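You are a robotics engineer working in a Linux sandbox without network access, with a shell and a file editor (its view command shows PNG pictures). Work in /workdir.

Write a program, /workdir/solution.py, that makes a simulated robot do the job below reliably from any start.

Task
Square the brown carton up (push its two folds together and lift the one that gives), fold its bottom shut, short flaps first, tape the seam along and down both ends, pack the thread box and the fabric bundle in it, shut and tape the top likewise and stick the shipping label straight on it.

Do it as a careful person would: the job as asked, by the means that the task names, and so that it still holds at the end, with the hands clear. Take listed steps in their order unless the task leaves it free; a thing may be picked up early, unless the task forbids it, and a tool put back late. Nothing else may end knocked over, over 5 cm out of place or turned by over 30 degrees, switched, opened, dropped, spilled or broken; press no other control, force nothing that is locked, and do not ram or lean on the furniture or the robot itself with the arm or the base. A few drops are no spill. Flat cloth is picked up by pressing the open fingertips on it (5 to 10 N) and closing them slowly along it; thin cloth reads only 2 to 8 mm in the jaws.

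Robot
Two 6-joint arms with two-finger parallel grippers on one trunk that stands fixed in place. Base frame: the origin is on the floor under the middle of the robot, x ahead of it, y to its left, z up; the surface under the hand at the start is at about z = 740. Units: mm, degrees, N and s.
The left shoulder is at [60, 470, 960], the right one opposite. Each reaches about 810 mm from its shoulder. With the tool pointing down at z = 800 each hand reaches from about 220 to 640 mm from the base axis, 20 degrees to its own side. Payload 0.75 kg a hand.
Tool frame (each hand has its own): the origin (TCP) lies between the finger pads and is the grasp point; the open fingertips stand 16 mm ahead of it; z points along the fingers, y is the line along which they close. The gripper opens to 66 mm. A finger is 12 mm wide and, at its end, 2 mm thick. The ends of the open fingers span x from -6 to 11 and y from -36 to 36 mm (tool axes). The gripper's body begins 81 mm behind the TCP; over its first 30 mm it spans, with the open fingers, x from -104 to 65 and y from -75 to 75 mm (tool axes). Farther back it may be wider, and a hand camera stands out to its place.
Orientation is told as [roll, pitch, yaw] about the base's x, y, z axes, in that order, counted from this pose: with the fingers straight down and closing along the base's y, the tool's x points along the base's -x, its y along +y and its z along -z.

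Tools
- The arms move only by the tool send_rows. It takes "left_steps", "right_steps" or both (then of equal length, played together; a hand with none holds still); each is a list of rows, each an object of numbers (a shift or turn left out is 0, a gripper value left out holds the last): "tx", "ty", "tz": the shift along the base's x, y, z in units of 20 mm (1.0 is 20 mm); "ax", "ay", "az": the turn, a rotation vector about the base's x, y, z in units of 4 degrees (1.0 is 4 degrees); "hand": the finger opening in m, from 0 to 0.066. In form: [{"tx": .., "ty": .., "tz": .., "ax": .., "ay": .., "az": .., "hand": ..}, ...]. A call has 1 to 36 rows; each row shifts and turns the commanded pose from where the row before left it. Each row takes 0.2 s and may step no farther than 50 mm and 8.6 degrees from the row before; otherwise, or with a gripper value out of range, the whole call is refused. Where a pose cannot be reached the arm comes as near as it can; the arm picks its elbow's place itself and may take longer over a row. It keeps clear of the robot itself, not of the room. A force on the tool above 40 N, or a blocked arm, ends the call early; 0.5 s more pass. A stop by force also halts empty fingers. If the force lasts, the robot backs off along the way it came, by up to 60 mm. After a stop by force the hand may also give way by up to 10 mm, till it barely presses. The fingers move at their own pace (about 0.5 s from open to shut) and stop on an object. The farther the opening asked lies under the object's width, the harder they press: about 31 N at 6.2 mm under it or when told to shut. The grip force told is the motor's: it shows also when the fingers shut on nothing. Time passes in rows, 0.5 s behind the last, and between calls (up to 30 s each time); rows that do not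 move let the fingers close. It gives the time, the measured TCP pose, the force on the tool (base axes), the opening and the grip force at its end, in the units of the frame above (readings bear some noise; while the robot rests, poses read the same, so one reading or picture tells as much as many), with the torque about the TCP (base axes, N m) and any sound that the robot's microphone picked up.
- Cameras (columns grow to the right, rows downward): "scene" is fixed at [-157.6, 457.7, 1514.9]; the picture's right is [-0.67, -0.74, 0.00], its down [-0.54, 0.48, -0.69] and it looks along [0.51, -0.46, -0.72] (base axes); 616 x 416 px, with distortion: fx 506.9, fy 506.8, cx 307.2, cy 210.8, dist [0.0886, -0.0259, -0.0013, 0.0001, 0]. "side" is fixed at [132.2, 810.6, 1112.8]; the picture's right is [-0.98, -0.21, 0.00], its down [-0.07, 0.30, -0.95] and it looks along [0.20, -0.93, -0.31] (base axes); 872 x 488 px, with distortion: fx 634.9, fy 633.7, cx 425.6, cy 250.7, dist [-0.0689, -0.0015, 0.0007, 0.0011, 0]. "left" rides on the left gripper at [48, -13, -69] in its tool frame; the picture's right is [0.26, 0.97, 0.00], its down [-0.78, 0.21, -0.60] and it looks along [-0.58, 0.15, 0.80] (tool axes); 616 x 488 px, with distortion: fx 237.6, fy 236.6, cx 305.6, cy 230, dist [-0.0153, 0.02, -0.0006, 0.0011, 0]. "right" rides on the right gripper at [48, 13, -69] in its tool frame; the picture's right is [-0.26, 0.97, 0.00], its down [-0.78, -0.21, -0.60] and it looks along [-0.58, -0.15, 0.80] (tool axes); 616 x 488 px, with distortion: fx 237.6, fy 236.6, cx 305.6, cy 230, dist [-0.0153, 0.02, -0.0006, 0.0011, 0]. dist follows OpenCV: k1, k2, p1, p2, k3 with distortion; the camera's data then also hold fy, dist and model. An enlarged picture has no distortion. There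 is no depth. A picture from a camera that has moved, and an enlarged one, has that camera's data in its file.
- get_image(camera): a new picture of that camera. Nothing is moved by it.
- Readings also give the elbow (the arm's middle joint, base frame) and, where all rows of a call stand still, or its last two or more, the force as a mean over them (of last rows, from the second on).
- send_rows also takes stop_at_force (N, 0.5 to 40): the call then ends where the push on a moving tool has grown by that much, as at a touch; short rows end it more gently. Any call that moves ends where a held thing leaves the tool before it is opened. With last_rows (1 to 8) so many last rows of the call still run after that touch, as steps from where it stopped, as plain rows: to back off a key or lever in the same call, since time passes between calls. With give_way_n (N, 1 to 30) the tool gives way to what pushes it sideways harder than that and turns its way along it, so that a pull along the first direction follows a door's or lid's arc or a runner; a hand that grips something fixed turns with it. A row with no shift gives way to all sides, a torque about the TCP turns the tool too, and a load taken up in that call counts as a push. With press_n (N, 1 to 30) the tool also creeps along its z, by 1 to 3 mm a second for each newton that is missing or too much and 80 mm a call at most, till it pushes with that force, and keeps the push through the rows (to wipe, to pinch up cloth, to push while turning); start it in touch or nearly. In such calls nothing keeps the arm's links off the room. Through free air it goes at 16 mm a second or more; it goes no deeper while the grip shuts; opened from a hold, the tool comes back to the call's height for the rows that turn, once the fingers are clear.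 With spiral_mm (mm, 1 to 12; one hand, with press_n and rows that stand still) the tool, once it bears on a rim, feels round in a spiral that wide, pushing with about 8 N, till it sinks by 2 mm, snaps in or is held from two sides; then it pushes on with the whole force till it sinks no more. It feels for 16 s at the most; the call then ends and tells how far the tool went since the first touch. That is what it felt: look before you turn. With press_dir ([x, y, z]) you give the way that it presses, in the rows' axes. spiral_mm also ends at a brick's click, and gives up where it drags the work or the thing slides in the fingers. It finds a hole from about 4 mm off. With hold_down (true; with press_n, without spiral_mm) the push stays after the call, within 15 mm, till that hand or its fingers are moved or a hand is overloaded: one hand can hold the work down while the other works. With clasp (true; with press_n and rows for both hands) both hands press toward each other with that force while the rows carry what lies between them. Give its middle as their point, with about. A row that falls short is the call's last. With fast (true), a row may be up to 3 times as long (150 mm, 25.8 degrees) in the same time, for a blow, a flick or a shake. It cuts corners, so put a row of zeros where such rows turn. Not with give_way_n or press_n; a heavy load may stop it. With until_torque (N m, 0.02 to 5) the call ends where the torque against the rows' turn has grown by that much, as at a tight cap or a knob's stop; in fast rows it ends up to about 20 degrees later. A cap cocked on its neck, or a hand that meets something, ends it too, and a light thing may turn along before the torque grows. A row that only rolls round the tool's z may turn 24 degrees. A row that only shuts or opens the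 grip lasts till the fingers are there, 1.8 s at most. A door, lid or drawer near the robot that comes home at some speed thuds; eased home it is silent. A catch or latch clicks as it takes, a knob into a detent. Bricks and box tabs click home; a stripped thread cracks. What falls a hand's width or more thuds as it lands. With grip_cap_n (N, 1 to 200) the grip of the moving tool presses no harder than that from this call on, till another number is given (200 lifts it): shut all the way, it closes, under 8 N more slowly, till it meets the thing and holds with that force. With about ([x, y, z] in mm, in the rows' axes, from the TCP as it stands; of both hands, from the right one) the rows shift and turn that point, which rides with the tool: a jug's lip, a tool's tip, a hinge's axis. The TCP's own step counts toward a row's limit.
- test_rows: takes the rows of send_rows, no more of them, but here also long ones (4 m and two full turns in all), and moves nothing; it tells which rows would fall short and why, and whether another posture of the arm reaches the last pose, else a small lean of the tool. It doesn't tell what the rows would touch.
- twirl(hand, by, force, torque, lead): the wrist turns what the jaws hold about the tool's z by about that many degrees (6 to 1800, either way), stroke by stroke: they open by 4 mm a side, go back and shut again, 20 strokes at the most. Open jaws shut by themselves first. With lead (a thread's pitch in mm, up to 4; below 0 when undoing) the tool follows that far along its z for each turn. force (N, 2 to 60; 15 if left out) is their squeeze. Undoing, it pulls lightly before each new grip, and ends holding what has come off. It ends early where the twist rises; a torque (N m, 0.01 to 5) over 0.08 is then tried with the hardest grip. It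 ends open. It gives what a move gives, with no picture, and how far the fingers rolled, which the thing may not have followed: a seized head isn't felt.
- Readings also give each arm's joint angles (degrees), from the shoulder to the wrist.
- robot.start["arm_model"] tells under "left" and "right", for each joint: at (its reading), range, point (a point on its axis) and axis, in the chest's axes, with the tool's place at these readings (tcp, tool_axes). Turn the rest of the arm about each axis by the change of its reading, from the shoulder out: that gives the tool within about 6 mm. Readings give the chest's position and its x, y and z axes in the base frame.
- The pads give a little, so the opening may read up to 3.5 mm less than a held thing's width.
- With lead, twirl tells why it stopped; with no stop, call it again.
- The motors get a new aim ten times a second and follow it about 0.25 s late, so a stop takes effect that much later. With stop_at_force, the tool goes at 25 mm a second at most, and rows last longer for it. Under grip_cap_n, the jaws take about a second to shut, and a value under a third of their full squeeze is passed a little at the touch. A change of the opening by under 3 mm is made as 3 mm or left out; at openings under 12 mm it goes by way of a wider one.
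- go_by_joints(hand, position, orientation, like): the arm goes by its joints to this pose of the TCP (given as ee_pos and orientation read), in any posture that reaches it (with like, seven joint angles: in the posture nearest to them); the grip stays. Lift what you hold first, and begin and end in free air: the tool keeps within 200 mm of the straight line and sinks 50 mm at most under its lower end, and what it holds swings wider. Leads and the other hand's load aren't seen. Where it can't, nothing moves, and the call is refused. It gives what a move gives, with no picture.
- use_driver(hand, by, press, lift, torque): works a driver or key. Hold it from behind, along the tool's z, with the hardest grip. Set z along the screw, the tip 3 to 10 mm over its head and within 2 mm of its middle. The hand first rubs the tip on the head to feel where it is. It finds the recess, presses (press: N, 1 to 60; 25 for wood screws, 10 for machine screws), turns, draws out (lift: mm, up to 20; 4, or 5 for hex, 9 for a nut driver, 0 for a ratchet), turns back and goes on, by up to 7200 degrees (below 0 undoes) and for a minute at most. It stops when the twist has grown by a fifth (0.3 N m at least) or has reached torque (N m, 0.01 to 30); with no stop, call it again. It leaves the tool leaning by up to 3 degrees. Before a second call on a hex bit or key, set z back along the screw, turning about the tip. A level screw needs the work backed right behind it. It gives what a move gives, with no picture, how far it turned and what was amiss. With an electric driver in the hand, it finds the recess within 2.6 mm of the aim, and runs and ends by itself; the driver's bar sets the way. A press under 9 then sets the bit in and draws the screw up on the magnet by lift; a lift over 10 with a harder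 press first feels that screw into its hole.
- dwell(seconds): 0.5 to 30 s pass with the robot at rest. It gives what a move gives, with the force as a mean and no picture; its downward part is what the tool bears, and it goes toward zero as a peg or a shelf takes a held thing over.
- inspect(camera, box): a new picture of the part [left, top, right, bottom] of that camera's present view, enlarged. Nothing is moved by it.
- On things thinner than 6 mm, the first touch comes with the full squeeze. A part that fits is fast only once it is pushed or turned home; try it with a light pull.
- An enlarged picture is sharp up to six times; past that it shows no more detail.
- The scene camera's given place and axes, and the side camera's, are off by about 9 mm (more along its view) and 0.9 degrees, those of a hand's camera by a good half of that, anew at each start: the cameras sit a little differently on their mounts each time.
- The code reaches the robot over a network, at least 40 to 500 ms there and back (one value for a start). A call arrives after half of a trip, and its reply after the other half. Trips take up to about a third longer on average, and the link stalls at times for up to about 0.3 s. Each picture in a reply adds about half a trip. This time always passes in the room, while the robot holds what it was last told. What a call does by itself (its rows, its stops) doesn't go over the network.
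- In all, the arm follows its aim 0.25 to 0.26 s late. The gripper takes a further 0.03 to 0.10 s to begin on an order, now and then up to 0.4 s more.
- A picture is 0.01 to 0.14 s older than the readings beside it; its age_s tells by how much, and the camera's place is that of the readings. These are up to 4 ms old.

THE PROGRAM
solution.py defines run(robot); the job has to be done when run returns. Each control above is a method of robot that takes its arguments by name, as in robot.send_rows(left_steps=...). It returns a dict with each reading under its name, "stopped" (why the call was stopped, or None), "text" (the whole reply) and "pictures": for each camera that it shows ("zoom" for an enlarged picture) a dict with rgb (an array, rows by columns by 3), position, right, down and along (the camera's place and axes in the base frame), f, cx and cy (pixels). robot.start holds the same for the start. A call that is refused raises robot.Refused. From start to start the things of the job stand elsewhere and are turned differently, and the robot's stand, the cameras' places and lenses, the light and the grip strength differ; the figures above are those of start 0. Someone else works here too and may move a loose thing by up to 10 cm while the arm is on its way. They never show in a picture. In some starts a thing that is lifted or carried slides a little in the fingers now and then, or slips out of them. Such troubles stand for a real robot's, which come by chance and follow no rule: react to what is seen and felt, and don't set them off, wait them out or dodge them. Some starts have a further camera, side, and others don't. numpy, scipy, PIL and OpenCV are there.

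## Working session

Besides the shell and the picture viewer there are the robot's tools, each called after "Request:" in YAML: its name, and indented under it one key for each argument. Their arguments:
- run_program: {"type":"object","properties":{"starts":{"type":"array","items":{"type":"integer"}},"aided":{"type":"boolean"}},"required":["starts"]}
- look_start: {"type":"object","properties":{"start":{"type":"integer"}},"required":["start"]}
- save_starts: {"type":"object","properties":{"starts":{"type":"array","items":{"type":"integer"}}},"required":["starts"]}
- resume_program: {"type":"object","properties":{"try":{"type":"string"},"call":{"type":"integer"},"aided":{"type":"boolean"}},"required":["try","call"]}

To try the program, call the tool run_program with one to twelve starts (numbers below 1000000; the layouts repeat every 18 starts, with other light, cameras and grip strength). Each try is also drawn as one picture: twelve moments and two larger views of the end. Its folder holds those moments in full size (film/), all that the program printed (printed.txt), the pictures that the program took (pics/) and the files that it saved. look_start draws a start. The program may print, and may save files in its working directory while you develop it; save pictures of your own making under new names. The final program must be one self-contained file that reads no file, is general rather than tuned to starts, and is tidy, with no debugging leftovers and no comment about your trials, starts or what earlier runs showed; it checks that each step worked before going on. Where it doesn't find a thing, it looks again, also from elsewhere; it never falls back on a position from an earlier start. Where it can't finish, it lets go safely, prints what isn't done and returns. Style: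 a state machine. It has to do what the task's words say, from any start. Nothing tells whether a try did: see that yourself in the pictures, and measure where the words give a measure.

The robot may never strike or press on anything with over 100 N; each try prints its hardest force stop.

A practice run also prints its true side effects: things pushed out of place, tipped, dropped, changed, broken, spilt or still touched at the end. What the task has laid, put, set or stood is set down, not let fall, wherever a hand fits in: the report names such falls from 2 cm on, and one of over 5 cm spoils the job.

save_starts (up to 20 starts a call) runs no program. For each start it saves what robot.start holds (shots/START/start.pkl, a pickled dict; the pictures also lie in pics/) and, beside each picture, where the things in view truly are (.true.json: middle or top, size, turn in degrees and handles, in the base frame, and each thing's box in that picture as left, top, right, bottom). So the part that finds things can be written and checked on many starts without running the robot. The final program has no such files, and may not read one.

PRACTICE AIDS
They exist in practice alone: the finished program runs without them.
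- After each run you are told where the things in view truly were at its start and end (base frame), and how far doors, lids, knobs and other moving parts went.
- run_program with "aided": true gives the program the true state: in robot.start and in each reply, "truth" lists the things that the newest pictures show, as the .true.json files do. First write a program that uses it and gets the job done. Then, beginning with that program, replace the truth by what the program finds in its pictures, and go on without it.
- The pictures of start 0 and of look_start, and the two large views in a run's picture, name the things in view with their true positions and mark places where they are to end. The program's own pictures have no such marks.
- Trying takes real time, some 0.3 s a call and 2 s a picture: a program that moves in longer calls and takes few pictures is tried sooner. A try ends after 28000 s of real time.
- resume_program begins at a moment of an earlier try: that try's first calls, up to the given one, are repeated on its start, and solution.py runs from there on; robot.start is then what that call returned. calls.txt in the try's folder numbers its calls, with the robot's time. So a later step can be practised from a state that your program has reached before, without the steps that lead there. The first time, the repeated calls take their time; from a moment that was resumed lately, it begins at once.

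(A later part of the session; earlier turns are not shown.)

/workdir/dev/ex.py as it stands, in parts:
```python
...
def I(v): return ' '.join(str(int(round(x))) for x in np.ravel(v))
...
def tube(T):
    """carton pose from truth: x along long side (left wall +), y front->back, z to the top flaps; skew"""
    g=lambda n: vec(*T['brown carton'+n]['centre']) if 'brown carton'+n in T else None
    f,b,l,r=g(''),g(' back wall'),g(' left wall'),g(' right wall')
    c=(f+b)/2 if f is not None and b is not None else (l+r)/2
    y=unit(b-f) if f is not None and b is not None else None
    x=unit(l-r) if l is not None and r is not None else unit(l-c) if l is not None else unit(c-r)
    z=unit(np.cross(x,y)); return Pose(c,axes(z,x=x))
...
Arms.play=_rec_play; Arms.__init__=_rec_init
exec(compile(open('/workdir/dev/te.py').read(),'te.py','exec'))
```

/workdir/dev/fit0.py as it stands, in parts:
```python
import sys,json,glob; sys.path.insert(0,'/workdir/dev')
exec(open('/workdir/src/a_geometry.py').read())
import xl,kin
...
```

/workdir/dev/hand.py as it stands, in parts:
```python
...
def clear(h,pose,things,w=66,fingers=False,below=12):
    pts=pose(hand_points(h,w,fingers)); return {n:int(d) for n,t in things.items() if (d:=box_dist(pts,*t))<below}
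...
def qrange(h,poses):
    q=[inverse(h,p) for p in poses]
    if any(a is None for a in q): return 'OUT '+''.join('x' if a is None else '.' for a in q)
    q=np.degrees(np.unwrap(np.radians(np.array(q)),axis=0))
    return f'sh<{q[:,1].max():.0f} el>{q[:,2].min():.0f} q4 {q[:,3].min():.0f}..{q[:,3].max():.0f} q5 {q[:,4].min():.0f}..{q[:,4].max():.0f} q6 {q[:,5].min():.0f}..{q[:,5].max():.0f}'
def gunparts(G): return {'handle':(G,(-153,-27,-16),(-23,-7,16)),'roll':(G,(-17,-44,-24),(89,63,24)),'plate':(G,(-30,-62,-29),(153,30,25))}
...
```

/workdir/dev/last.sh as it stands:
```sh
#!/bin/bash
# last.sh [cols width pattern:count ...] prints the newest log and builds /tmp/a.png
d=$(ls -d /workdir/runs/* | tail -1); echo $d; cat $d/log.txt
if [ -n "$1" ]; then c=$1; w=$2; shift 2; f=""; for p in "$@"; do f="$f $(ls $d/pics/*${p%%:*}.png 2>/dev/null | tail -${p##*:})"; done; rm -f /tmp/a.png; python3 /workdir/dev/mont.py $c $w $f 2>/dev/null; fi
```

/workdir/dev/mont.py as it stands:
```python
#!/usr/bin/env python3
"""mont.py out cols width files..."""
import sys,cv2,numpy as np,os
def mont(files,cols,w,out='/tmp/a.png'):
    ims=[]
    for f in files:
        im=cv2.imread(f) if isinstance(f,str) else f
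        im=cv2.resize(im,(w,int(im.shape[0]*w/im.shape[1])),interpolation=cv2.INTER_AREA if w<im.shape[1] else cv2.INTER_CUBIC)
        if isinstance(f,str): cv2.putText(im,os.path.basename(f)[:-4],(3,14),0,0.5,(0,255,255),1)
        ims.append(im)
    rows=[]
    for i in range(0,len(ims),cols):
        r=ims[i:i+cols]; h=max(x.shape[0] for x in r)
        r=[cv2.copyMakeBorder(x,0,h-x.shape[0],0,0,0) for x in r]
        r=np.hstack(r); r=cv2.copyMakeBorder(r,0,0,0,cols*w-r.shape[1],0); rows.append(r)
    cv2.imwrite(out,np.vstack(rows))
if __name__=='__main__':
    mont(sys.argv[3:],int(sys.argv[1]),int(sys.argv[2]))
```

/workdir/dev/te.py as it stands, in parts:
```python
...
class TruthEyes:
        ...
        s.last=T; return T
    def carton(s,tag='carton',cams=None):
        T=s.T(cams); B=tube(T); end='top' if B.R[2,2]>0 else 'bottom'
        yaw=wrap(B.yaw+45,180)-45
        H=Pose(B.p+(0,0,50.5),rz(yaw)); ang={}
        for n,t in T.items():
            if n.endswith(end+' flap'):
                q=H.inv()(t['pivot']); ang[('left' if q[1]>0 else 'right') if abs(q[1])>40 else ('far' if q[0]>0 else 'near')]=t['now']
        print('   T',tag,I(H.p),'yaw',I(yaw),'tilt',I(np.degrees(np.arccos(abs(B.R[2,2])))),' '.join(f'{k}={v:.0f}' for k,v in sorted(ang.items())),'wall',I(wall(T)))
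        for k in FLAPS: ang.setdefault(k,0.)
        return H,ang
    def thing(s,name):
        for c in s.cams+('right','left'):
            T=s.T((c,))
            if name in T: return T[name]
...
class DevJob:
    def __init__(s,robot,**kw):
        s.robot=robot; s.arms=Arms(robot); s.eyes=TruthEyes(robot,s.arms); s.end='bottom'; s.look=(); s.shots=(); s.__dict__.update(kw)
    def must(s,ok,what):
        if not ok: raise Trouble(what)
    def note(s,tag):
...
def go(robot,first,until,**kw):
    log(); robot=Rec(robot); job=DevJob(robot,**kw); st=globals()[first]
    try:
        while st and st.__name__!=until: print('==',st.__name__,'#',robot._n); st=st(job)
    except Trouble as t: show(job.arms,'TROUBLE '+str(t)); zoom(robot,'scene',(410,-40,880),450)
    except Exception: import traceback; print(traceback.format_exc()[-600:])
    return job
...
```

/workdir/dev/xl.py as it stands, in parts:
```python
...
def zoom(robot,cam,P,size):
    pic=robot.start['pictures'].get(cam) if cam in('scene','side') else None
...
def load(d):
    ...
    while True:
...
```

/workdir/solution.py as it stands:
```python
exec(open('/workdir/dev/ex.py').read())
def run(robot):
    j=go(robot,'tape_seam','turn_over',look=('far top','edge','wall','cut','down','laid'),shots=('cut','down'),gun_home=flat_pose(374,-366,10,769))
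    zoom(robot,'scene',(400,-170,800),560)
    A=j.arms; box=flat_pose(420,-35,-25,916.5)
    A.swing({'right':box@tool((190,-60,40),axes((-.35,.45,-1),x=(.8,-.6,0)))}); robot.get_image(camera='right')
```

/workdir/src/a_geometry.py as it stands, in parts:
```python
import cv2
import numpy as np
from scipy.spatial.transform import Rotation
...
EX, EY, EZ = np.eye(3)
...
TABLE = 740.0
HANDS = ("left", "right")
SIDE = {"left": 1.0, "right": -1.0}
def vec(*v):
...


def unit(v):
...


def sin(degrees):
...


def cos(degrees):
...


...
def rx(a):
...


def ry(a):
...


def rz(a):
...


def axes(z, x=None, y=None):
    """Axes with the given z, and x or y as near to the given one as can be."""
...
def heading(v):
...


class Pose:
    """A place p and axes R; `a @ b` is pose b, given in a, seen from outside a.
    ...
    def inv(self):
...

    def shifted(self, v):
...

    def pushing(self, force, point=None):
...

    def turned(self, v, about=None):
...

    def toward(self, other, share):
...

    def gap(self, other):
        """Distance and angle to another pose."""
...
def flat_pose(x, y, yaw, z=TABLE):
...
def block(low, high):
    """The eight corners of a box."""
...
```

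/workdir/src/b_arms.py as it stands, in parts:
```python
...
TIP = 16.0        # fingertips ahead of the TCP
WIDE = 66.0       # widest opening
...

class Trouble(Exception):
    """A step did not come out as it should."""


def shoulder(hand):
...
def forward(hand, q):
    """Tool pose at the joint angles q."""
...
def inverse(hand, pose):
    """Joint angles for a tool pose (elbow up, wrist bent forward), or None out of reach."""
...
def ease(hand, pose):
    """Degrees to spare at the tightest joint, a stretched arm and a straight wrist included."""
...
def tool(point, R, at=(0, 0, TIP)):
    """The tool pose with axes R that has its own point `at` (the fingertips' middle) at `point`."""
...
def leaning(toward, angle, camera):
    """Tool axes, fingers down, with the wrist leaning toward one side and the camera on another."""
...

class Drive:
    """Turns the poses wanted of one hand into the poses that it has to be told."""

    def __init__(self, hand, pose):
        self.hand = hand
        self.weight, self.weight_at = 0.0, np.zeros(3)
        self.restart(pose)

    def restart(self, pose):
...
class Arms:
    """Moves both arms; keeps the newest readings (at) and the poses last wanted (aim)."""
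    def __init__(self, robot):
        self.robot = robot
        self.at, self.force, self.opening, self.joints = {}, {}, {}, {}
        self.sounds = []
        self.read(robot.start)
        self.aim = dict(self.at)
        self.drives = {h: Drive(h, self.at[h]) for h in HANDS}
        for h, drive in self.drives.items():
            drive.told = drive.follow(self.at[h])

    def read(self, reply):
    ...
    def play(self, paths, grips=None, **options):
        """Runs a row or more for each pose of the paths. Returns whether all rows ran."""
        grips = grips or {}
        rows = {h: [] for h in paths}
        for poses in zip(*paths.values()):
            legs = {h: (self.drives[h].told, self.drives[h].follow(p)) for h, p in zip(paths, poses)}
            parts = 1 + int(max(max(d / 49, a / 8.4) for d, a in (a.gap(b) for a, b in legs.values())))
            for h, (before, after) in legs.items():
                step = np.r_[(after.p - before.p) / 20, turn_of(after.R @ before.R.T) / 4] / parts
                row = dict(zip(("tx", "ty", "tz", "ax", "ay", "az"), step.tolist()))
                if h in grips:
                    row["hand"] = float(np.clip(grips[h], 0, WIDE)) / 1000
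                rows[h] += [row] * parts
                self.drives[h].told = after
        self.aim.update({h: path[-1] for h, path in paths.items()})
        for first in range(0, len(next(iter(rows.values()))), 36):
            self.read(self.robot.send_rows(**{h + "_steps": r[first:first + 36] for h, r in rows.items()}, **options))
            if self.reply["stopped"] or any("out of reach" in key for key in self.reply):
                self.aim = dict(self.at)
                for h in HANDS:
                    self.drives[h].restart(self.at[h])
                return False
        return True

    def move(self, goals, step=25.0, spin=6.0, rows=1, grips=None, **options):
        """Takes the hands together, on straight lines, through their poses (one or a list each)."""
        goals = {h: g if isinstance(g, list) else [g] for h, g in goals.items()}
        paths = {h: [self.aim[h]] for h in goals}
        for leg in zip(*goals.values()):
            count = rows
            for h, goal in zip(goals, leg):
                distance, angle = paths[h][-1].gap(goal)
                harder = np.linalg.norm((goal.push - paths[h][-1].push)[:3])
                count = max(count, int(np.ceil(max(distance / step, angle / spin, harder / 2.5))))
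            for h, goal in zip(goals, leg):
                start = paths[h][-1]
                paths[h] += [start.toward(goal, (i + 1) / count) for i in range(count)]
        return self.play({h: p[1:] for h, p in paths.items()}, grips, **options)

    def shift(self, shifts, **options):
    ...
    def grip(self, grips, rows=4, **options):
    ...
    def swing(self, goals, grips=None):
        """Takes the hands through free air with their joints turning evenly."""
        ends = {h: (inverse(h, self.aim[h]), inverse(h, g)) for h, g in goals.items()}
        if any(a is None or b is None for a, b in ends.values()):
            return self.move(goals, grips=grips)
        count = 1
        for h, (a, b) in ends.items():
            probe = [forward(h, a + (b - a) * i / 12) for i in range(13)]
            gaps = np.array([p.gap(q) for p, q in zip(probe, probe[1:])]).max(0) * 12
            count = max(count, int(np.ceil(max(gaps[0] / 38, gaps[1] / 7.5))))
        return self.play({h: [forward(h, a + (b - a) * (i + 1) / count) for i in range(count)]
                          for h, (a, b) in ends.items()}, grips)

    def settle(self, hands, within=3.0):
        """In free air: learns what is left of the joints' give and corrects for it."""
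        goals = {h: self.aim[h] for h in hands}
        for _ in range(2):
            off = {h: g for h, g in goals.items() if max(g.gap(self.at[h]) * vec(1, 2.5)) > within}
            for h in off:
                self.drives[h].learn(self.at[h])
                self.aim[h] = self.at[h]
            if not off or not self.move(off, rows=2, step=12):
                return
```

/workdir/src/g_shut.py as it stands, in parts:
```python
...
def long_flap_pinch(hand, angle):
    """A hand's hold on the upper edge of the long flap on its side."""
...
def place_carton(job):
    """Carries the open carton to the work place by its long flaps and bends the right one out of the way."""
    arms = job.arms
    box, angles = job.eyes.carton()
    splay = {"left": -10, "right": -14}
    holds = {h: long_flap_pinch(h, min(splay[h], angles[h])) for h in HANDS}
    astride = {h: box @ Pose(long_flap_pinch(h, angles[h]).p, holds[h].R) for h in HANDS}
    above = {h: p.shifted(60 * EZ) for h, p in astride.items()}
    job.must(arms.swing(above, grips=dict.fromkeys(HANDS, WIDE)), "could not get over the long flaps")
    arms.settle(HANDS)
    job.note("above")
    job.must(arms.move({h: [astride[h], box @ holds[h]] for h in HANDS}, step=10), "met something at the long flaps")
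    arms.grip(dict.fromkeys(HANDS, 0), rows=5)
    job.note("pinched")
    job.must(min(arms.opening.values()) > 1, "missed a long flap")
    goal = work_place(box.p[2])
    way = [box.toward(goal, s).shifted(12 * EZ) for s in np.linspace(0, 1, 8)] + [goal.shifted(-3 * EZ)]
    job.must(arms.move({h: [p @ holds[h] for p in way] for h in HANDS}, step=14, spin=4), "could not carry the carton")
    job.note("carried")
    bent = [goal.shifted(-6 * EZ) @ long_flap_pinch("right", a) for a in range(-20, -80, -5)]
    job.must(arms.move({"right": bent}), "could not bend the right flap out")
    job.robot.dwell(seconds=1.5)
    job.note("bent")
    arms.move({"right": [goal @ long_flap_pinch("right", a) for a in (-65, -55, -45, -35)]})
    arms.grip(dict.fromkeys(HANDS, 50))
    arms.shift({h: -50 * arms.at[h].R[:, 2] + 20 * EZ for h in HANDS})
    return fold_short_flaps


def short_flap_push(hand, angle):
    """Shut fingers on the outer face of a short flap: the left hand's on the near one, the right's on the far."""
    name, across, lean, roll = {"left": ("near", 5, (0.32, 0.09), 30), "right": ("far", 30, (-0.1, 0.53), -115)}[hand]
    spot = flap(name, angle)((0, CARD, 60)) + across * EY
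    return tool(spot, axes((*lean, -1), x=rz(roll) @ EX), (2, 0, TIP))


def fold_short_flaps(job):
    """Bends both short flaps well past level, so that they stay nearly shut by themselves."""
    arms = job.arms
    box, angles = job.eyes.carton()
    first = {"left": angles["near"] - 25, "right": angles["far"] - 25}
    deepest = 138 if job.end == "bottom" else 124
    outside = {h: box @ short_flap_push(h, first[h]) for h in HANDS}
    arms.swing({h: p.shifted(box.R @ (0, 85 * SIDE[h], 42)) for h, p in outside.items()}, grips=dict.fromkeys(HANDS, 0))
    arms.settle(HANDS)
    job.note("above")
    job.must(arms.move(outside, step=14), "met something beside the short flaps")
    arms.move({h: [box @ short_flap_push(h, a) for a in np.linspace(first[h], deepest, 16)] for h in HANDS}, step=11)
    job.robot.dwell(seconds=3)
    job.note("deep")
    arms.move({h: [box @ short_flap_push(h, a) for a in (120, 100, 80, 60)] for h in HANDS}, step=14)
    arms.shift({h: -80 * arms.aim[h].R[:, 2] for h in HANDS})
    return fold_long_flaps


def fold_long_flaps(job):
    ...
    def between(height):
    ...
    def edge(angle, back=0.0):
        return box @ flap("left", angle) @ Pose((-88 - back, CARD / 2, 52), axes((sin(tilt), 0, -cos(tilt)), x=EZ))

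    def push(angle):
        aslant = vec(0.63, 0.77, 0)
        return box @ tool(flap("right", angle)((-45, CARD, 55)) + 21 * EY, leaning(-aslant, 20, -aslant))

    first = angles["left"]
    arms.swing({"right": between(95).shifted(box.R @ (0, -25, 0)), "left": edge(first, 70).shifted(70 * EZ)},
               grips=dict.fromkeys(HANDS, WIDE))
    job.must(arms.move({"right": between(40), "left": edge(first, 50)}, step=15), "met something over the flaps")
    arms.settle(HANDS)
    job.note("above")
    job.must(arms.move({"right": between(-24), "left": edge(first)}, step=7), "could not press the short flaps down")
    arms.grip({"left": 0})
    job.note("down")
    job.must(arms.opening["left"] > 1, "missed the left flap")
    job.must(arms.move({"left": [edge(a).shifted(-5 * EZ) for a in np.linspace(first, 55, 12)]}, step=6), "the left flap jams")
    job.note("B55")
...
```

```bash
cd /workdir; dev/last.sh 2 560 zoom:3 right:1 | grep -v "^     gun"
```

```text
/workdir/runs/055_start0
aim restored 0.5
== tape_seam # 0
   T carton 420 -35 916 yaw -25 tilt 0 far=90 left=90 near=90 right=90 wall 87
ready#5 | l tip 367 -16 919 lead -1 -2 4 F 0 -1 18 g66 | r tip 542 -67 1089 lead 0 -1 -1 F -17 -14 -14 g22
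  !! 6 ['heardrip']
on far#6 | l tip 369 -15 919 lead -3 -3 4 F -2 4 18 g66 | r tip 523 -55 1086 lead 1 -3 2 F 24 12 4 g22
  !! 7 ['heardrip']
far top#7 | l tip 370 -14 919 lead -5 -4 4 F -3 4 18 g66 | r tip 518 -53 1099 lead 6 -6 2 F -11 -16 -14 g22
   T  420 -35 916 yaw -25 tilt 0 far=90 left=90 near=90 right=90 wall 87
       roller in H 120 9 -9
  !! 10 ['heardrip']
  !! 11 ['heardrip, rip']
mid#11 | l tip 368 -15 919 lead -2 -3 4 F 0 3 17 g66 | r tip 421 -9 1120 lead 3 -2 -2 F 12 12 12 g22
side#16 | l tip 444 14 924 lead 0 1 -4 F 10 -5 27 g66 | r tip 420 -9 1120 lead 5 -2 -2 F 6 7 7 g22
  !! 17 ['heardrip, rip, rip']
  !! 18 ['heardrip']
  !! 19 ['heardrip']
edge#19 | l tip 438 11 924 lead 6 4 -3 F -1 0 24 g66 | r tip 213 89 1047 lead -10 5 -1 F -5 -1 -2 g24
   T  420 -34 916 yaw -25 tilt 0 far=90 left=90 near=90 right=90 wall 87
       roller in H -121 -4 -22
wall#22 | l tip 438 11 924 lead 6 4 -3 F -1 0 24 g66 | r tip 213 90 1034 lead -10 5 -2 F -6 6 2 g24
   T  420 -34 916 yaw -25 tilt 0 far=90 left=90 near=90 right=90 wall 87
       roller in H -122 -3 -35
  !! 25 ['heardrip']
wall#25 | l tip 438 11 924 lead 6 4 -3 F -2 1 24 g66 | r tip 213 90 1020 lead -11 5 -2 F -7 7 1 g24
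   T  420 -34 916 yaw -25 tilt 0 far=90 left=90 near=90 right=90 wall 87
       roller in H -122 -3 -49
wall#28 | l tip 437 11 924 lead 6 4 -3 F -1 1 25 g66 | r tip 213 90 1006 lead -11 4 -2 F -6 6 2 g24
   T  420 -34 916 yaw -25 tilt 0 far=90 left=90 near=90 right=90 wall 87
       roller in H -123 -3 -64
  !! 31 ['heardsnap']
cut#31 | l tip 437 11 923 lead 7 5 -3 F -1 -1 25 g66 | r tip 247 76 1034 lead -9 2 0 F -4 21 -4 g24
   T  420 -34 916 yaw -25 tilt 0 far=90 left=90 near=90 right=90 wall 88
       roller in H -127 -2 -60
== return_gun # 37
over#40 | l tip 468 63 993 lead -2 -2 -3 F 7 -5 -3 g66 | r tip 391 -381 910 lead 0 -1 -2 F -11 -3 -5 g22
down#42 | l tip 468 63 995 lead -2 -2 -5 F 7 -5 -2 g66 | r tip 327 -391 750 lead -3 -2 -5 F 2 -1 16 g22
   T  420 -36 916 yaw -25 tilt 0 far=90 left=90 near=90 right=90 wall 87
       roller in H 244 -285 -151
laid#48 | l tip 468 63 996 lead -2 -2 -6 F 6 -3 -2 g66 | r tip 317 -393 874 lead 1 -1 1 F -1 0 -8 g50
   T  420 -36 916 yaw -25 tilt 0 far=90 left=90 near=90 right=90 wall 87
```

View /tmp/a.png

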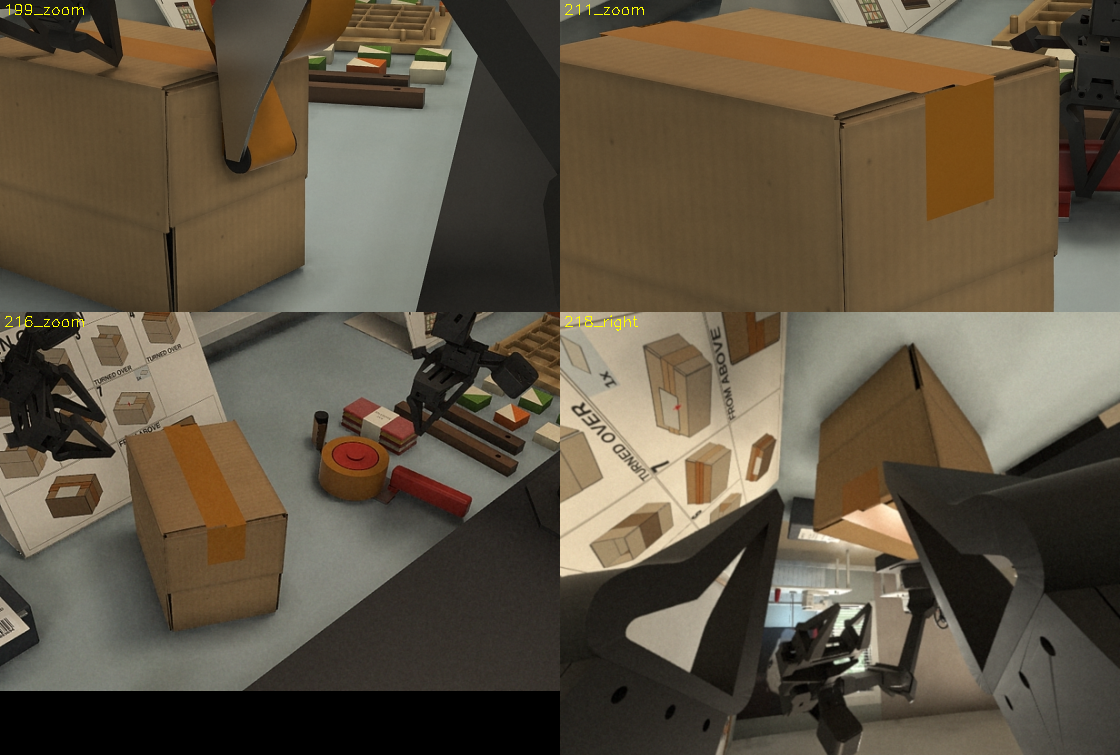

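```bash
cd /workdir
cat dev/hand.py; cat runs/028_start0/solution.py; python3 - <<'E'
import json,glob
for s in range(18):
    T={}
    for f in glob.glob(f'/workdir/shots/{s}/pics/*.true.json'):
        for t in json.load(open(f))['things']: T[t['name']]=t
    print(s,' '.join(f"{k}{[int(v) for v in T[n]['centre'][:2]]}{T[n]['yaw']:.0f}".replace(' ','') if n in T else k+'-' for k,n in(('C','brown carton'),('T','thread box'),('F','label feeder'),('L','leaflet'),('G','red tape gun'),('B','fabric bundle'))))
print(T['leaflet'])
E
```

```text
"""rough hand model + offline clearance checks (dev)"""
def hand_boxes(h,w=66):
    s=-SIDE[h]
    P=[block((-28,-75,-106),(25,75,-84)), block((-25,-28,-200),(25,28,-105)), block((-104,-22,-128),(-62,22,-81)), block((-65,-8,-135),(-20,8,-110)),
       block((44,s*13-9,-84),(65,s*13+9,-64)), block((20,-6,-110),(56,6,-80))]
    for k in(1,-1):
        P.append(np.array([(x,k*(w/2+y),z) for x,y,z in[(-4,0,16),(4,0,16),(-4,2,16),(4,2,16),(-14,0,-45),(18,0,-45),(-14,28,-45),(18,28,-45)]]))
        P.append(block((-14,min(k*w/2,k*(w/2+28)),-86),(18,max(k*w/2,k*(w/2+28)),-45)))
    return P
def hand_points(h,w=66,fingers=True):
    out=[]
    for P in hand_boxes(h,w)[:None if fingers else 6]:
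        for i in range(8):
            for j in range(i+1,8):
                n=max(2,int(np.linalg.norm(P[i]-P[j])/12)); out.append(np.linspace(P[i],P[j],n))
    return np.vstack(out)
def box_dist(pts,F,lo,hi):
    q=F.inv()(pts); d=np.maximum(np.array(lo)-q,q-np.array(hi)); return (np.linalg.norm(np.maximum(d,0),axis=1)+np.minimum(d.max(1),0)).min()
def panels(H,a=0,b=0,near=0,far=0):
    """H: long hinge level frame"""
    return {'Awall':(H,(-108,-78.5,-101),(108,-75,0)),'Bwall':(H,(-108,75,-101),(108,78.5,0)),'nwall':(H,(-108.5,-75,-101),(-105,75,-3)),'fwall':(H,(105,-75,-101),(108.5,75,-3)),
     'A':(H@Pose((0,-75,0),rx(-a)),(-102,-3.5,0),(102,0,76)),'B':(H@Pose((0,75,0),rx(b)),(-102,0,0),(102,3.5,76)),
     'n':(H@Pose((-105,0,-4),ry(near)),(-3.5,-72,0),(0,72,77)),'f':(H@Pose((105,0,-4),ry(-far)),(0,-72,0),(3.5,72,77))}
def clear(h,pose,things,w=66,fingers=False,below=12):
    pts=pose(hand_points(h,w,fingers)); return {n:int(d) for n,t in things.items() if (d:=box_dist(pts,*t))<below}
def hands_apart(L,R,wl=66,wr=66):
    from scipy.spatial import cKDTree
    return int(cKDTree(L(hand_points('left',wl))).query(R(hand_points('right',wr)))[0].min())
def qrange(h,poses):
    q=[inverse(h,p) for p in poses]
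    if any(a is None for a in q): return 'OUT '+''.join('x' if a is None else '.' for a in q)
    q=np.degrees(np.unwrap(np.radians(np.array(q)),axis=0))
    return f'sh<{q[:,1].max():.0f} el>{q[:,2].min():.0f} q4 {q[:,3].min():.0f}..{q[:,3].max():.0f} q5 {q[:,4].min():.0f}..{q[:,4].max():.0f} q6 {q[:,5].min():.0f}..{q[:,5].max():.0f}'
def gunparts(G): return {'handle':(G,(-153,-27,-16),(-23,-7,16)),'roll':(G,(-17,-44,-24),(89,63,24)),'plate':(G,(-30,-62,-29),(153,30,25))}
def arm_points(h,pose):
    q=inverse(h,pose); u,f,l=links(h,q); e=shoulder(h)+u@UPPER_ARM; w=e+f[:,0]*FOREARM
    return np.vstack([np.linspace(e,w,12),np.linspace(w,pose((0,0,-110)),5)])
exec(open('/workdir/dev/ex.py').read())
def run(robot):
    log(); robot=Rec(robot); A=Arms(robot)
    T=tb(A,'start'); c=T['B'].p
    R=axes((cos(30),0,-sin(30)),x=(0,0,-1))
    g={h:Pose(c+(-103,SIDE[h]*106.7,39),R).turned((0,0,-SIDE[h]*12),c+(-46,SIDE[h]*105,0)) for h in HANDS}
    print([ease(h,g[h]) for h in HANDS])
    A.swing({h:p.shifted((-55,0,110)) for h,p in g.items()},grips={'left':50,'right':50})
    pre={h:p.shifted(-55*R[:,2]-(0,SIDE[h]*6,0)) for h,p in g.items()}; A.move(pre); A.settle(pre); show(A,'before')
    if not A.shift({h:55*R[:,2] for h in HANDS},step=10): return show(A)
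    A.settle(g); A.grip({'left':0,'right':0},rows=5); show(A,'pinched'); tb(A,'',('side',))
    B=Pose(c); rel={h:B.inv()@A.aim[h] for h in HANDS}
    def m(s):
        a=90*s; p=c+(vec(340,-15,0)-c)*s; p[2]=740+126.5*sin(a)+78.5*cos(a)+(14 if 0<s<1 else 0); return Pose(p,ry(a))
    moves=[Pose(c+(0,0,20))]+[m(s) for s in np.arange(1,12)/12]+[m(1).shifted((0,0,14)),m(1).shifted((0,0,0))]
    print('ease',[[int(ease(h,m@rel[h])) for m in moves] for h in HANDS])
    for part in(moves[:6],moves[6:-1],moves[-1:]):
        ok=A.move({h:[m@rel[h] for m in part] for h in HANDS},step=14,spin=4); show(A,'carried'); tb(A,'')
        if not ok: return
    A.grip({'left':40,'right':40}); A.shift({h:(0,SIDE[h]*10,45) for h in HANDS}); T=tb(A,'stood'); c=T['B'].p
    if abs(T['B'].R[2,2])<0.98: return
    zh=c[2]+46.5
    def f(h,a,r=58): return tool((c[0],c[1]+SIDE[h]*(105-r*sin(a)+3.5*cos(a)),zh+r*cos(a)+3.5*sin(a)),lean(h,25,(0,-SIDE[h],0)),(6,0,TIP))
    g={h:f(h,0).shifted((0,SIDE[h]*35,0)) for h in HANDS}
    A.swing({h:p.shifted((0,0,70)) for h,p in g.items()},grips={'left':30,'right':30}); A.move(g); A.settle(g)
    for top in(90,120,140):
        A.move({h:[f(h,a) for a in np.arange(0 if top==90 else 50,top+1,10)] for h in HANDS},step=10); show(A,f'fold {top}'); tb(A,'')
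        zoom(robot,'scene',c+(0,0,50),400)
        A.move({h:[f(h,a) for a in np.arange(top,20,-20)] for h in HANDS},step=14); tb(A,'rest')
0 C[345,10]-90 T[261,295]-78 F[511,275]-90 L[704,-65]-90 G[374,-366]10 B[465,-490]2
1 C[485,-9]-106 T[454,324]162 F- L- G- B[552,-442]-10
2 C[448,53]-91 T[337,265]-45 F[507,278]-56 L- G- B[489,-447]2
3 C[362,-12]-86 T[416,289]-97 F- L- G[473,-332]-14 B[650,-484]5
4 C[479,-21]-91 T[401,275]-87 F[639,274]-100 L- G[452,-366]9 B[572,-504]0
5 C[397,39]-74 T[403,295]-28 F- L- G[453,-343]15 B[568,-511]-1
6 C[474,30]-80 T[564,232]-7 F- L- G- B[538,-492]11
7 C[472,78]-89 T[398,299]-66 F[664,305]-102 L- G- B[520,-457]-173
8 C[445,10]-90 T[351,240]161 F- L- G[474,-366]10 B[565,-490]2
9 C[390,3]-111 T[341,289]-83 F[511,275]-90 L- G[374,-366]10 B[465,-490]2
10 C[445,10]-90 T[379,229]172 F[611,275]-90 L- G[474,-366]10 B[565,-490]2
11 C- T[363,278]-160 F[511,275]-90 L- G[374,-366]10 B[465,-490]2
12 C[411,19]-87 T[359,307]-58 F[511,275]-90 L- G- B[584,-406]-94
13 C[445,40]-90 T[456,277]-112 F- L- G- B[491,-500]-10
14 C[379,52]-75 T[523,310]-128 F[687,254]-72 L- G[470,-341]11 B[493,-507]6
15 C[432,51]-117 T[324,261]-130 F- L- G- B[543,-447]0
16 C[395,10]-90 T[334,281]-111 F- L- G[424,-366]10 B[534,-509]7
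17 C[445,10]-90 T[356,289]165 F[611,275]-90 L- G- B[565,-490]2Traceback (most recent call last):
  File "<stdin>", line 7, in <module>
KeyError: 'leaflet'
```

```bash
cd /workdir; cat > dev/obst.py <<'E'
exec(open('/workdir/dev/ex.py').read()); exec(open('/workdir/dev/hand.py').read())
TB=[(261,295,-78),(454,324,162),(337,265,-45),(416,289,-97),(401,275,-87),(403,295,-28),(564,232,-7),(398,299,-66),(351,240,161),(341,289,-83),(379,229,172),(363,278,-160),(359,307,-58),(456,277,-112),(523,310,-128),(324,261,-130),(334,281,-111),(356,289,165)]
FD=[(511,275,-90),(507,278,-56),(639,274,-100),(611,275,-90),(687,254,-72)]
GN=[(374,-366,10),(473,-332,-14),(452,-366,9),(453,-343,15),(474,-366,10),(470,-341,11)]
def obstacles(tb=True):
    o={'table':(Pose(),(200,-900,600),(900,900,740)),'platform':(Pose(),(-300,-700,600),(170,700,833)),'leaflet':(Pose((607,-65,740),ry(30)),(0,-210,0),(5,210,300))}
    if tb: o.update({f'T{i}':(flat_pose(*t),(-63,-26,0),(63,26,44)) for i,t in enumerate(TB)})
    o.update({f'F{i}':(flat_pose(*t),(-60,-90,0),(60,59,76)) for i,t in enumerate(FD)})
    for i,t in enumerate(GN): o.update({f'G{i}{k[0]}':v for k,v in gunparts(flat_pose(*t,769)).items()})
    return o
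def worstclear(h,poses,things,w=66,below=20,fingers=False):
    out={}
    for p in poses:
        for k,v in clear(h,p,things,w,fingers,below).items(): out[k]=min(v,out.get(k,99))
    return out
E
cat > /tmp/f3.py <<'E'
exec(open('/workdir/dev/obst.py').read())
O=obstacles()
for yaw in(-25,-10):
 for tau in(30,40):
  for cam in(1,-1):
   out=[]
   for h in HANDS:
    s=SIDE[h]; R=axes((sin(tau),-s*cos(tau),0),x=cam*vec(cos(tau),s*sin(tau),0))
    g=tool((0,s*78.5,0),R)
    P1=[flat_pose(420,-40,yaw,z)@Pose(R=ry(a))@g for a,z in[(0,866),(20,915),(45,925),(70,900),(90,848)]]
    P2=[flat_pose(420,-40,yaw,z)@Pose(R=ry(a))@g for a,z in[(0,848),(20,875),(45,875),(70,845),(90,794)]]
    print(yaw,tau,'cam far' if cam>0 else 'cam near',h,qrange(h,P1+P2),worstclear(h,P1+P2,O,56),worstclear(h,[g],{'flap':(Pose(),(-130,-78.5,-130),(130,78.5,130))},below=40))
E
python3 /tmp/f3.py
```

```text
-25 30 cam far left sh<60 el>62 q4 64..121 q5 56..73 q6 118..248 {'F0': 4, 'F1': 4} {'flap': 33}
-25 30 cam far right sh<41 el>128 q4 -223..-157 q5 26..84 q6 86..203 {} {'flap': 33}
-25 30 cam near left sh<60 el>62 q4 64..121 q5 56..73 q6 -62..68 {'F1': 4, 'F0': 4, 'F3': 19, 'table': 12, 'T6': 12} {'flap': 36}
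-25 30 cam near right sh<41 el>128 q4 -223..-157 q5 26..84 q6 -94..23 {'table': 12} {'flap': 36}
-25 40 cam far left sh<56 el>62 q4 54..136 q5 44..70 q6 109..256 {'F0': 4, 'F1': 4} {'flap': 14}
-25 40 cam far right sh<42 el>125 q4 -244..-134 q5 9..82 q6 82..225 {'platform': 10} {'flap': 14}
-25 40 cam near left sh<56 el>62 q4 54..136 q5 44..70 q6 -71..76 {'F0': 4, 'F1': 4, 'F3': 19} {'flap': 19}
-25 40 cam near right sh<42 el>125 q4 -244..-134 q5 9..82 q6 -98..45 {'platform': 10} {'flap': 19}
-10 30 cam far left sh<48 el>87 q4 77..145 q5 42..70 q6 103..241 {'F1': 7} {'flap': 33}
-10 30 cam far right sh<41 el>118 q4 103..172 q5 36..83 q6 91..220 {} {'flap': 33}
-10 30 cam near left sh<48 el>87 q4 77..145 q5 42..70 q6 -77..61 {'F0': 0, 'F1': -17, 'table': 12, 'T3': 11, 'T4': 12, 'T6': 13, 'T10': 1, 'T13': 0} {'flap': 36}
-10 30 cam near right sh<41 el>118 q4 103..172 q5 36..83 q6 -89..40 {'table': 12, 'G0r': 2} {'flap': 36}
-10 40 cam far left sh<46 el>85 q4 63..162 q5 28..70 q6 96..254 {'F1': 19} {'flap': 14}
-10 40 cam far right sh<41 el>116 q4 -274..-170 q5 22..83 q6 88..239 {} {'flap': 14}
-10 40 cam near left sh<46 el>85 q4 63..162 q5 28..70 q6 -84..74 {'F1': -14, 'F0': 0, 'T4': 19, 'T10': 7, 'T13': 16} {'flap': 19}
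-10 40 cam near right sh<41 el>116 q4 -274..-170 q5 22..83 q6 -92..59 {'G0r': 14} {'flap': 19}
```

```bash
cd /workdir; cat > /tmp/f3.py <<'E'
exec(open('/workdir/dev/obst.py').read())
O=obstacles()
for yaw,x in((-5,430),(-10,440),(0,440)):
  for h,tau in(('left',30),('right',20),('right',30)):
    s=SIDE[h]; R=axes((sin(tau),-s*cos(tau),0),x=-vec(cos(tau),s*sin(tau),0))
    g=tool((-30,s*78.5,5),R)
    P1=[flat_pose(420+(x-420)*a/90,-40,-25+(yaw+25)*a/90,z)@Pose(R=ry(a))@g for a,z in[(0,866),(20,915),(45,925),(70,900),(90,848)]]
    P1+=[P1[0].shifted(-45*P1[0].R[:,2]),P1[-1].shifted(-45*P1[-1].R[:,2])]
    print(yaw,x,tau,h,qrange(h,P1),worstclear(h,P1,O,56))
print('tumble')
for yaw0,yaw1 in((-5,-5),(-5,-25)):
 for pitch in(30,40):
  for h in HANDS:
    s=SIDE[h]; g=Pose((-107,s*76.7,50),axes((cos(pitch),0,-sin(pitch)),x=-EZ)).turned((0,0,-s*18),vec(-50,s*75,0))
    P=[flat_pose(435-25*a/90,-40,yaw0+(yaw1-yaw0)*a/90,z)@Pose(R=ry(a))@g for a,z in[(0,848),(20,875),(45,875),(70,845),(90,794)]]
    P+=[P[0].shifted(-60*P[0].R[:,2])]
    print(yaw0,yaw1,pitch,h,qrange(h,P),worstclear(h,P,O,56),I(P[0].p),I(P[4].p))
E
python3 /tmp/f3.py
```

```text
-5 430 30 left sh<45 el>90 q4 75..122 q5 45..77 q6 -67..65 {'T2': 17, 'T3': 16, 'T4': 12, 'T8': 12, 'T10': 12, 'T13': 12, 'F0': 2, 'F1': 2}
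-5 430 20 right sh<36 el>113 q4 -265..-167 q5 44..90 q6 -91..40 {'platform': 10}
-5 430 30 right sh<36 el>111 q4 -277..-146 q5 29..87 q6 -95..54 {'platform': 10}
-10 440 30 left sh<45 el>81 q4 70..122 q5 48..77 q6 -67..68 {'T2': 17, 'T3': 16, 'T4': 12, 'T8': 12, 'T10': 12, 'T13': 12, 'F0': 2, 'F1': 2}
-10 440 20 right sh<36 el>116 q4 -258..-167 q5 43..90 q6 -91..37 {'platform': 10}
-10 440 30 right sh<36 el>114 q4 -271..-146 q5 29..87 q6 -95..52 {'platform': 10}
0 440 30 left sh<45 el>93 q4 79..122 q5 43..77 q6 -67..64 {'T2': 17, 'T3': 16, 'T4': 12, 'T8': 12, 'T10': 12, 'T13': 12, 'F0': 2, 'F1': 2}
0 440 20 right sh<36 el>105 q4 -273..-167 q5 45..90 q6 -91..45 {'platform': 10}
0 440 30 right sh<36 el>104 q4 -283..-146 q5 30..87 q6 -95..57 {'platform': 10}
tumble
-5 -5 30 left OUT ....x. {} 340 63 898 468 50 898
-5 -5 30 right sh<47 el>53 q4 -93..30 q5 38..96 q6 28..135 {} 323 -125 898 452 -138 898
-5 -5 40 left OUT ...xx. {} 340 63 898 468 50 898
-5 -5 40 right sh<57 el>38 q4 -77..36 q5 41..110 q6 28..117 {} 323 -125 898 452 -138 898
-5 -25 30 left OUT ...xx. {} 340 63 898 495 24 898
-5 -25 30 right sh<32 el>82 q4 -93..36 q5 43..75 q6 37..135 {} 323 -125 898 415 -147 898
-5 -25 40 left OUT ...xx. {} 340 63 898 495 24 898
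-5 -25 40 right sh<37 el>76 q4 -77..41 q5 41..85 q6 34..117 {} 323 -125 898 415 -147 898
```

```bash
cd /workdir
python3 - <<'E'
p='/workdir/src/b_arms.py'; s=open(p).read()
s=s.replace('''class Drive:''','''def line(start, goal, count):
    return [start.toward(goal, (i + 1) / count) for i in range(count)]


def rows_for(start, goal, step=25.0, spin=6.0):
    distance, angle = start.gap(goal)
    return int(np.ceil(max(distance / step, angle / spin, np.linalg.norm((goal.push - start.push)[:3]) / 2.5)))


def sweep(hand, start, goal):
    """The poses from start to goal with the joints turning evenly; None if either is out of reach."""
    a, b = inverse(hand, start), inverse(hand, goal)
    if a is None or b is None:
        return None
    probe = [forward(hand, a + (b - a) * i / 12) for i in range(13)]
    gaps = np.array([p.gap(q) for p, q in zip(probe, probe[1:])]).max(0) * 12
    count = 1 + int(max(gaps[0] / 38, gaps[1] / 7.5))
    return [forward(hand, a + (b - a) * (i + 1) / count) for i in range(count)]


class Drive:''')
s=s.replace('''

class Trouble''','''
HAND_OUTLINE = np.vstack([block(*part) for part in (
    ((-28, -75, -106), (25, 75, -84)), ((-25, -28, -210), (25, 28, -150)), ((-104, -22, -128), (-62, 22, -81)),
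    ((44, -22, -84), (65, 22, -64)), ((-14, -60, -45), (18, 60, -45)), ((-5, -36, 0), (5, 36, TIP)))])
CLUTTER = TABLE + 80  # all that lies about is lower than this


class Trouble''')
s=s.replace('''        self.sounds = []
''','''        self.sounds = []
        self.obstacle = Pose(), np.zeros(3)  # the carton: its place on the table, and how far it reaches from there
''')
s=s.replace('''        rows = {h: [] for h in paths}
        for poses in zip(*paths.values()):''','''        rows = {h: [] for h in paths}
        longest = max(map(len, paths.values()))
        for poses in zip(*(path + path[-1:] * (longest - len(path)) for path in paths.values())):''')
a=s.index("        for leg in zip(*goals.values()):"); b=s.index("        return self.play({h: p[1:]")
s=s[:a]+'''        for leg in zip(*goals.values()):
            count = max(rows, *(rows_for(paths[h][-1], goal, step, spin) for h, goal in zip(goals, leg)))
            for h, goal in zip(goals, leg):
                paths[h] += line(paths[h][-1], goal, count)
'''+s[b:]
a=s.index("        ends = {h: (inverse(h, self.aim[h])"); b=s.index("    def settle")
s=s[:a]+'''        paths = {h: sweep(h, self.aim[h], goal) for h, goal in goals.items()}
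        return self.play(paths, grips) if all(paths.values()) else self.move(goals, grips=grips)

    def clearance(self, poses):
        """How near a hand comes, at these poses, to the carton or to what lies about."""
        points = np.vstack([pose(HAND_OUTLINE) for pose in poses])
        place, reach = self.obstacle
        outside = np.maximum(np.abs(place.inv()(points)) - reach, 0)
        return min(np.linalg.norm(outside, axis=1).min(), points[:, 2].min() - CLUTTER)

    def route(self, hand, goal, margin):
        """A way to the goal: straight up, across and straight down, no higher than it has to be."""
        start, best = Pose(self.aim[hand].p, self.aim[hand].R), None
        for up, down in sorted(product(range(0, 201, 40), repeat=2), key=sum):
            high, over = start.shifted(up * EZ), goal.shifted(down * EZ)
            across = sweep(hand, high, over)
            if across and min(ease(hand, high) if up else 1, ease(hand, over) if down else 1) > 0:
                room = self.clearance([high] + across)
                if best is None or room > best[0] + 2:
                    best = room, line(start, high, up // 20) + across + [over] + line(over, goal, down // 20)
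                if room > margin:
                    break
        if best is None:
            raise Trouble("the %s hand cannot get there" % hand)
        return best[1]

    def travel(self, goals, grips=None, margin=20.0):
        """Takes the hands to free places, clear of the carton, and settles them there."""
        for _ in range(3):
            if self.play({h: self.route(h, goal, margin) for h, goal in goals.items()}, grips):
                return self.settle(goals)
            self.shift({h: 25 * EZ for h in goals})
            self.settle(goals)
        raise Trouble("the way is blocked")

'''+s[b:]
open(p,'w').write(s)
p='/workdir/src/a_geometry.py'; s=open(p).read()
s=s.replace("import cv2\n","from itertools import product\n\nimport cv2\n"); open(p,'w').write(s)

p='/workdir/src/g_shut.py'; s=open(p).read()
s=s.replace('''    job.must(arms.swing(above, grips=dict.fromkeys(HANDS, WIDE)), "could not get over the long flaps")
    arms.settle(HANDS)
''','''    arms.travel(above, grips=dict.fromkeys(HANDS, WIDE))
''')
a=s.index('    bent = [goal.shifted'); b=s.index('def short_flap_push')
s=s[:a]+'''
    def bent(share):
        return {h: goal.shifted(-5 * EZ) @ long_flap_pinch(h, splay[h] + share * out) for h, out in (("left", -40), ("right", -56))}

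    job.must(arms.move({h: [bent(s)[h] for s in np.linspace(0, 1, 11)] for h in HANDS}), "could not bend the flaps out")
    job.robot.dwell(seconds=1.5)
    job.note("bent")
    arms.move({h: [bent(s)[h] for s in (0.8, 0.6, 0.4, 0.3)] for h in HANDS})
    arms.grip(dict.fromkeys(HANDS, 50))
    arms.shift({h: -50 * arms.at[h].R[:, 2] + 20 * EZ for h in HANDS})
    return pack if job.end == "top" else fold_short_flaps


'''+s[b:]
s=s.replace("and bends the right one out of the way","and bends them out of the way")
s=s.replace('''    arms.swing({h: p.shifted(box.R @ (0, 85 * SIDE[h], 42)) for h, p in outside.items()}, grips=dict.fromkeys(HANDS, 0))
    arms.settle(HANDS)
''','''    arms.travel({h: p.shifted(box.R @ (0, 40 * SIDE[h], 50)) for h, p in outside.items()}, grips=dict.fromkeys(HANDS, 0))
''')
s=s.replace('''    arms.swing({"right": between(95).shifted(box.R @ (0, -25, 0)), "left": edge(first, 70).shifted(70 * EZ)},
               grips=dict.fromkeys(HANDS, WIDE))
''','''    arms.travel({"right": between(105).shifted(box.R @ (0, -25, 0)), "left": edge(first, 70).shifted(70 * EZ)},
                grips=dict.fromkeys(HANDS, WIDE))
''')
open(p,'w').write(s)
E
cat > src/i_pack.py <<'E'
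# ---------------------------------------------------------------- turning over and packing

def carry(job, holds, way, what):
    """Both hands take what they hold through the poses of its way."""
    job.must(job.arms.move({h: [pose @ holds[h] for pose in way] for h in HANDS}, step=14, spin=4), what)


def tipping(start, goal, reach, stand):
    """The way of a carton's middle while it is tipped by 90 degrees, near side up, just over the table.

    It reaches so far ahead of its middle, and stands so far under it.
    """
    way = []
    for angle in np.arange(0, 91, 7.5):
        pose = start.toward(goal, angle / 90) @ Pose(R=ry(angle))
        pose.p[2] = TABLE + reach * sin(angle) + stand * cos(angle) + 15
        way.append(pose)
    return way + [way[-1].shifted(-17 * EZ)]


def stand_up(job, lying, span, reach, stand, goal):
    """Stands the lying carton up by the two upright flaps at its near end."""
    arms = job.arms
    holds = {h: Pose((-107, SIDE[h] * (span + CARD / 2), 12), axes((cos(22), 0, -sin(22)), x=-EZ))
             .turned(-SIDE[h] * 16 * EZ, vec(-HEIGHT / 2, SIDE[h] * span, 0)) for h in HANDS}
    astride = {h: (lying @ holds[h]).shifted(lying.R @ (0, -SIDE[h] * 12, 0)) for h in HANDS}
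    arms.travel({h: p.shifted(-60 * p.R[:, 2]) for h, p in astride.items()}, grips=dict.fromkeys(HANDS, WIDE))
    job.note("before")
    job.must(arms.move({h: [astride[h], lying @ holds[h]] for h in HANDS}, step=10), "met something at the flaps")
    arms.grip(dict.fromkeys(HANDS, 0), rows=5)
    job.note("pinched")
    job.must(min(arms.opening.values()) > 1, "missed a flap")
    carry(job, holds, tipping(lying, goal, reach, stand), "could not stand the carton up")
    job.note("stood")
    arms.grip(dict.fromkeys(HANDS, 50))
    arms.shift({h: 55 * EZ + 10 * SIDE[h] * goal.R[:, 1] for h in HANDS})


def turn_over(job):
    """Clasps the carton between the open hands and lays it on its far end."""
    arms = job.arms
    box, _ = job.eyes.carton()
    middle = box.shifted(-HEIGHT / 2 * EZ)

    def clasp(hand, gap=0.0):
        side, slant = SIDE[hand], {"left": 28, "right": 10}[hand]
        return tool((-42, side * (HALF[1] + CARD + gap), 4),
                    axes((sin(slant), -side * cos(slant), 0), x=-vec(cos(slant), side * sin(slant), 0)))

    def squeezed(hand, pose):
        return (pose @ clasp(hand)).pushing(-9 * SIDE[hand] * pose.R[:, 1])

    arms.travel({h: middle @ clasp(h, 35) for h in HANDS}, grips=dict.fromkeys(HANDS, 56))
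    job.note("beside")
    job.must(arms.move({h: [middle @ clasp(h), squeezed(h, middle)] for h in HANDS}, step=8), "could not clasp the carton")
    job.note("clasped")
    way = tipping(middle, flat_pose(450, -30, -3), HEIGHT / 2 + CARD, HALF[0] + CARD)
    for pose, angle in zip(way, np.arange(0, 91, 7.5)):
        pose.p[2] = TABLE + (HALF[0] + CARD) * sin(angle) + (HEIGHT / 2 + FLAP * (angle < 90)) * cos(angle) + 18
    way[-1] = way[-2].shifted(-20 * EZ)
    job.must(arms.move({h: [squeezed(h, pose) for pose in way] for h in HANDS}, step=12, spin=4), "could not tip the carton")
    job.note("tipped")
    arms.move({h: [way[-1] @ clasp(h), way[-1] @ clasp(h, 35)] for h in HANDS}, step=10)
    return stand_on_bottom


def stand_on_bottom(job):
    lying = job.eyes.lying_box()
    stand_up(job, lying, HALF[1], HEIGHT / 2 + CARD, HALF[0] + CARD, flat_pose(415, -30, -8))
    job.end = "top"
    return place_carton


GOODS = {"thread box": ("left", vec(125, 52, 44)), "fabric bundle": ("right", vec(130, 54, 38))}


def pack(job):
    """Lays the next of the goods into the carton, lengthwise against the wall across from the hand."""
    arms = job.arms
    name = next((n for n in GOODS if n not in job.packed), None)
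    if name is None:
        return fold_short_flaps
    hand, size = GOODS[name]
    side = SIDE[hand]
    box, _ = job.eyes.carton()
    hold = tool((0, 0, size[2] - 21), leaning(-EX, 12, -EX))
    thing = job.eyes.goods(name)
    if thing.R[:, 0] @ (thing.p - shoulder(hand)) < 0:
        thing = thing @ Pose(R=rz(180))
    arms.travel({hand: (thing @ hold).shifted(45 * EZ)}, grips={hand: WIDE})
    job.must(arms.move({hand: thing @ hold}, step=8), "met something at the " + name)
    arms.grip({hand: 0}, rows=5)
    job.note("gripped")
    job.must(arms.opening[hand] > 35, "missed the " + name)
    arms.carry(hand, 1.0)

    def inside(across, height, tilt):
        """The thing's underside so far across, and its lower edge so high over the floor."""
        lift = CARD - HEIGHT + height + size[1] / 2 * sin(tilt)
        return box @ Pose((-3, -side * across, lift), rx(-side * tilt)) @ hold

    arms.travel({hand: inside(0, 195, 10)}, margin=55)
    job.note("over")
    job.must(arms.move({hand: [inside(5, 95, 12), inside(42, 55, 20)]}, step=12), "could not get into the carton")
    job.must(arms.move({hand: inside(44, 8, 20)}, step=8), "could not lay the " + name + " down")
    job.note("in")
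    arms.carry(hand, 0)
    arms.grip({hand: size[1] + 10})
    job.note("let go")
    arms.move({hand: [inside(32, 50, 20), inside(5, 110, 12), inside(0, 170, 10)]}, step=12)
    job.packed.append(name)
    return pack
E
python3 - <<'E'
p='/workdir/dev/te.py'; s=open(p).read()
s=s.replace('''        for k in FLAPS: ang.setdefault(k,0.)
''','''        for k in FLAPS: ang.setdefault(k,0.)
        if tag=='carton':
            op=min(ang.values())<80; out=max(0,-min(ang['left'],ang['right']))
            s.arms.obstacle=(flat_pose(*H.p[:2],yaw),vec(110,80+76*sin(out),H.p[2]-TABLE+(76 if op else 4)))
''').replace('''    def carton(s,tag='carton',cams=None):
        T=s.T(cams);''','''    def park(s,c):
        g={}
        for h in HANDS:
            d=unit((-.35,.55*SIDE[h],.76)); g[h]=tool(c+270*d,axes(-d,x=-EZ))
        s.arms.travel(g,grips=dict.fromkeys(HANDS,WIDE))
    def lying_box(s):
        B=tube(s.T()); print('   T lying',I(B.p),I(100*B.R[:,2])); z=B.R[:,2]*np.sign(B.R[0,2])
        s.arms.obstacle=(flat_pose(*B.p[:2],heading(z)),vec(127,80,217)); s.park(B.p+(0,0,30))
        return flat_pose(*B.p[:2],heading(z),B.p[2])
    def goods(s,name):
        t=s.thing(name); return flat_pose(*t['centre'][:2],t['yaw'])
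    def carton(s,tag='carton',cams=None):
        T=s.T(cams);''').replace('''        return H,ang
''','''            if op or s.arms.aim['left'].push[2]==0: s.park(H.p)
        return H,ang
''').replace("s.look=();","s.look=(); s.packed=[]; s.gun_home=None;")
s=s.replace("        for k in FLAPS: ang.setdefault(k,0.)\n","        for k in FLAPS: ang.setdefault(k,90. if ang and min(ang.values())>85 else 0.)\n")
open(p,'w').write(s)
E
cat > solution.py <<'E'
exec(open('/workdir/dev/ex.py').read())
def run(robot):
    j=go(robot,'turn_over','fold_short_flaps',look=('stood','bent','let go'),shots=('stood','bent','let go'))
    zoom(robot,'scene',(400,-40,800),400)
E
```

```text
(no output)
```

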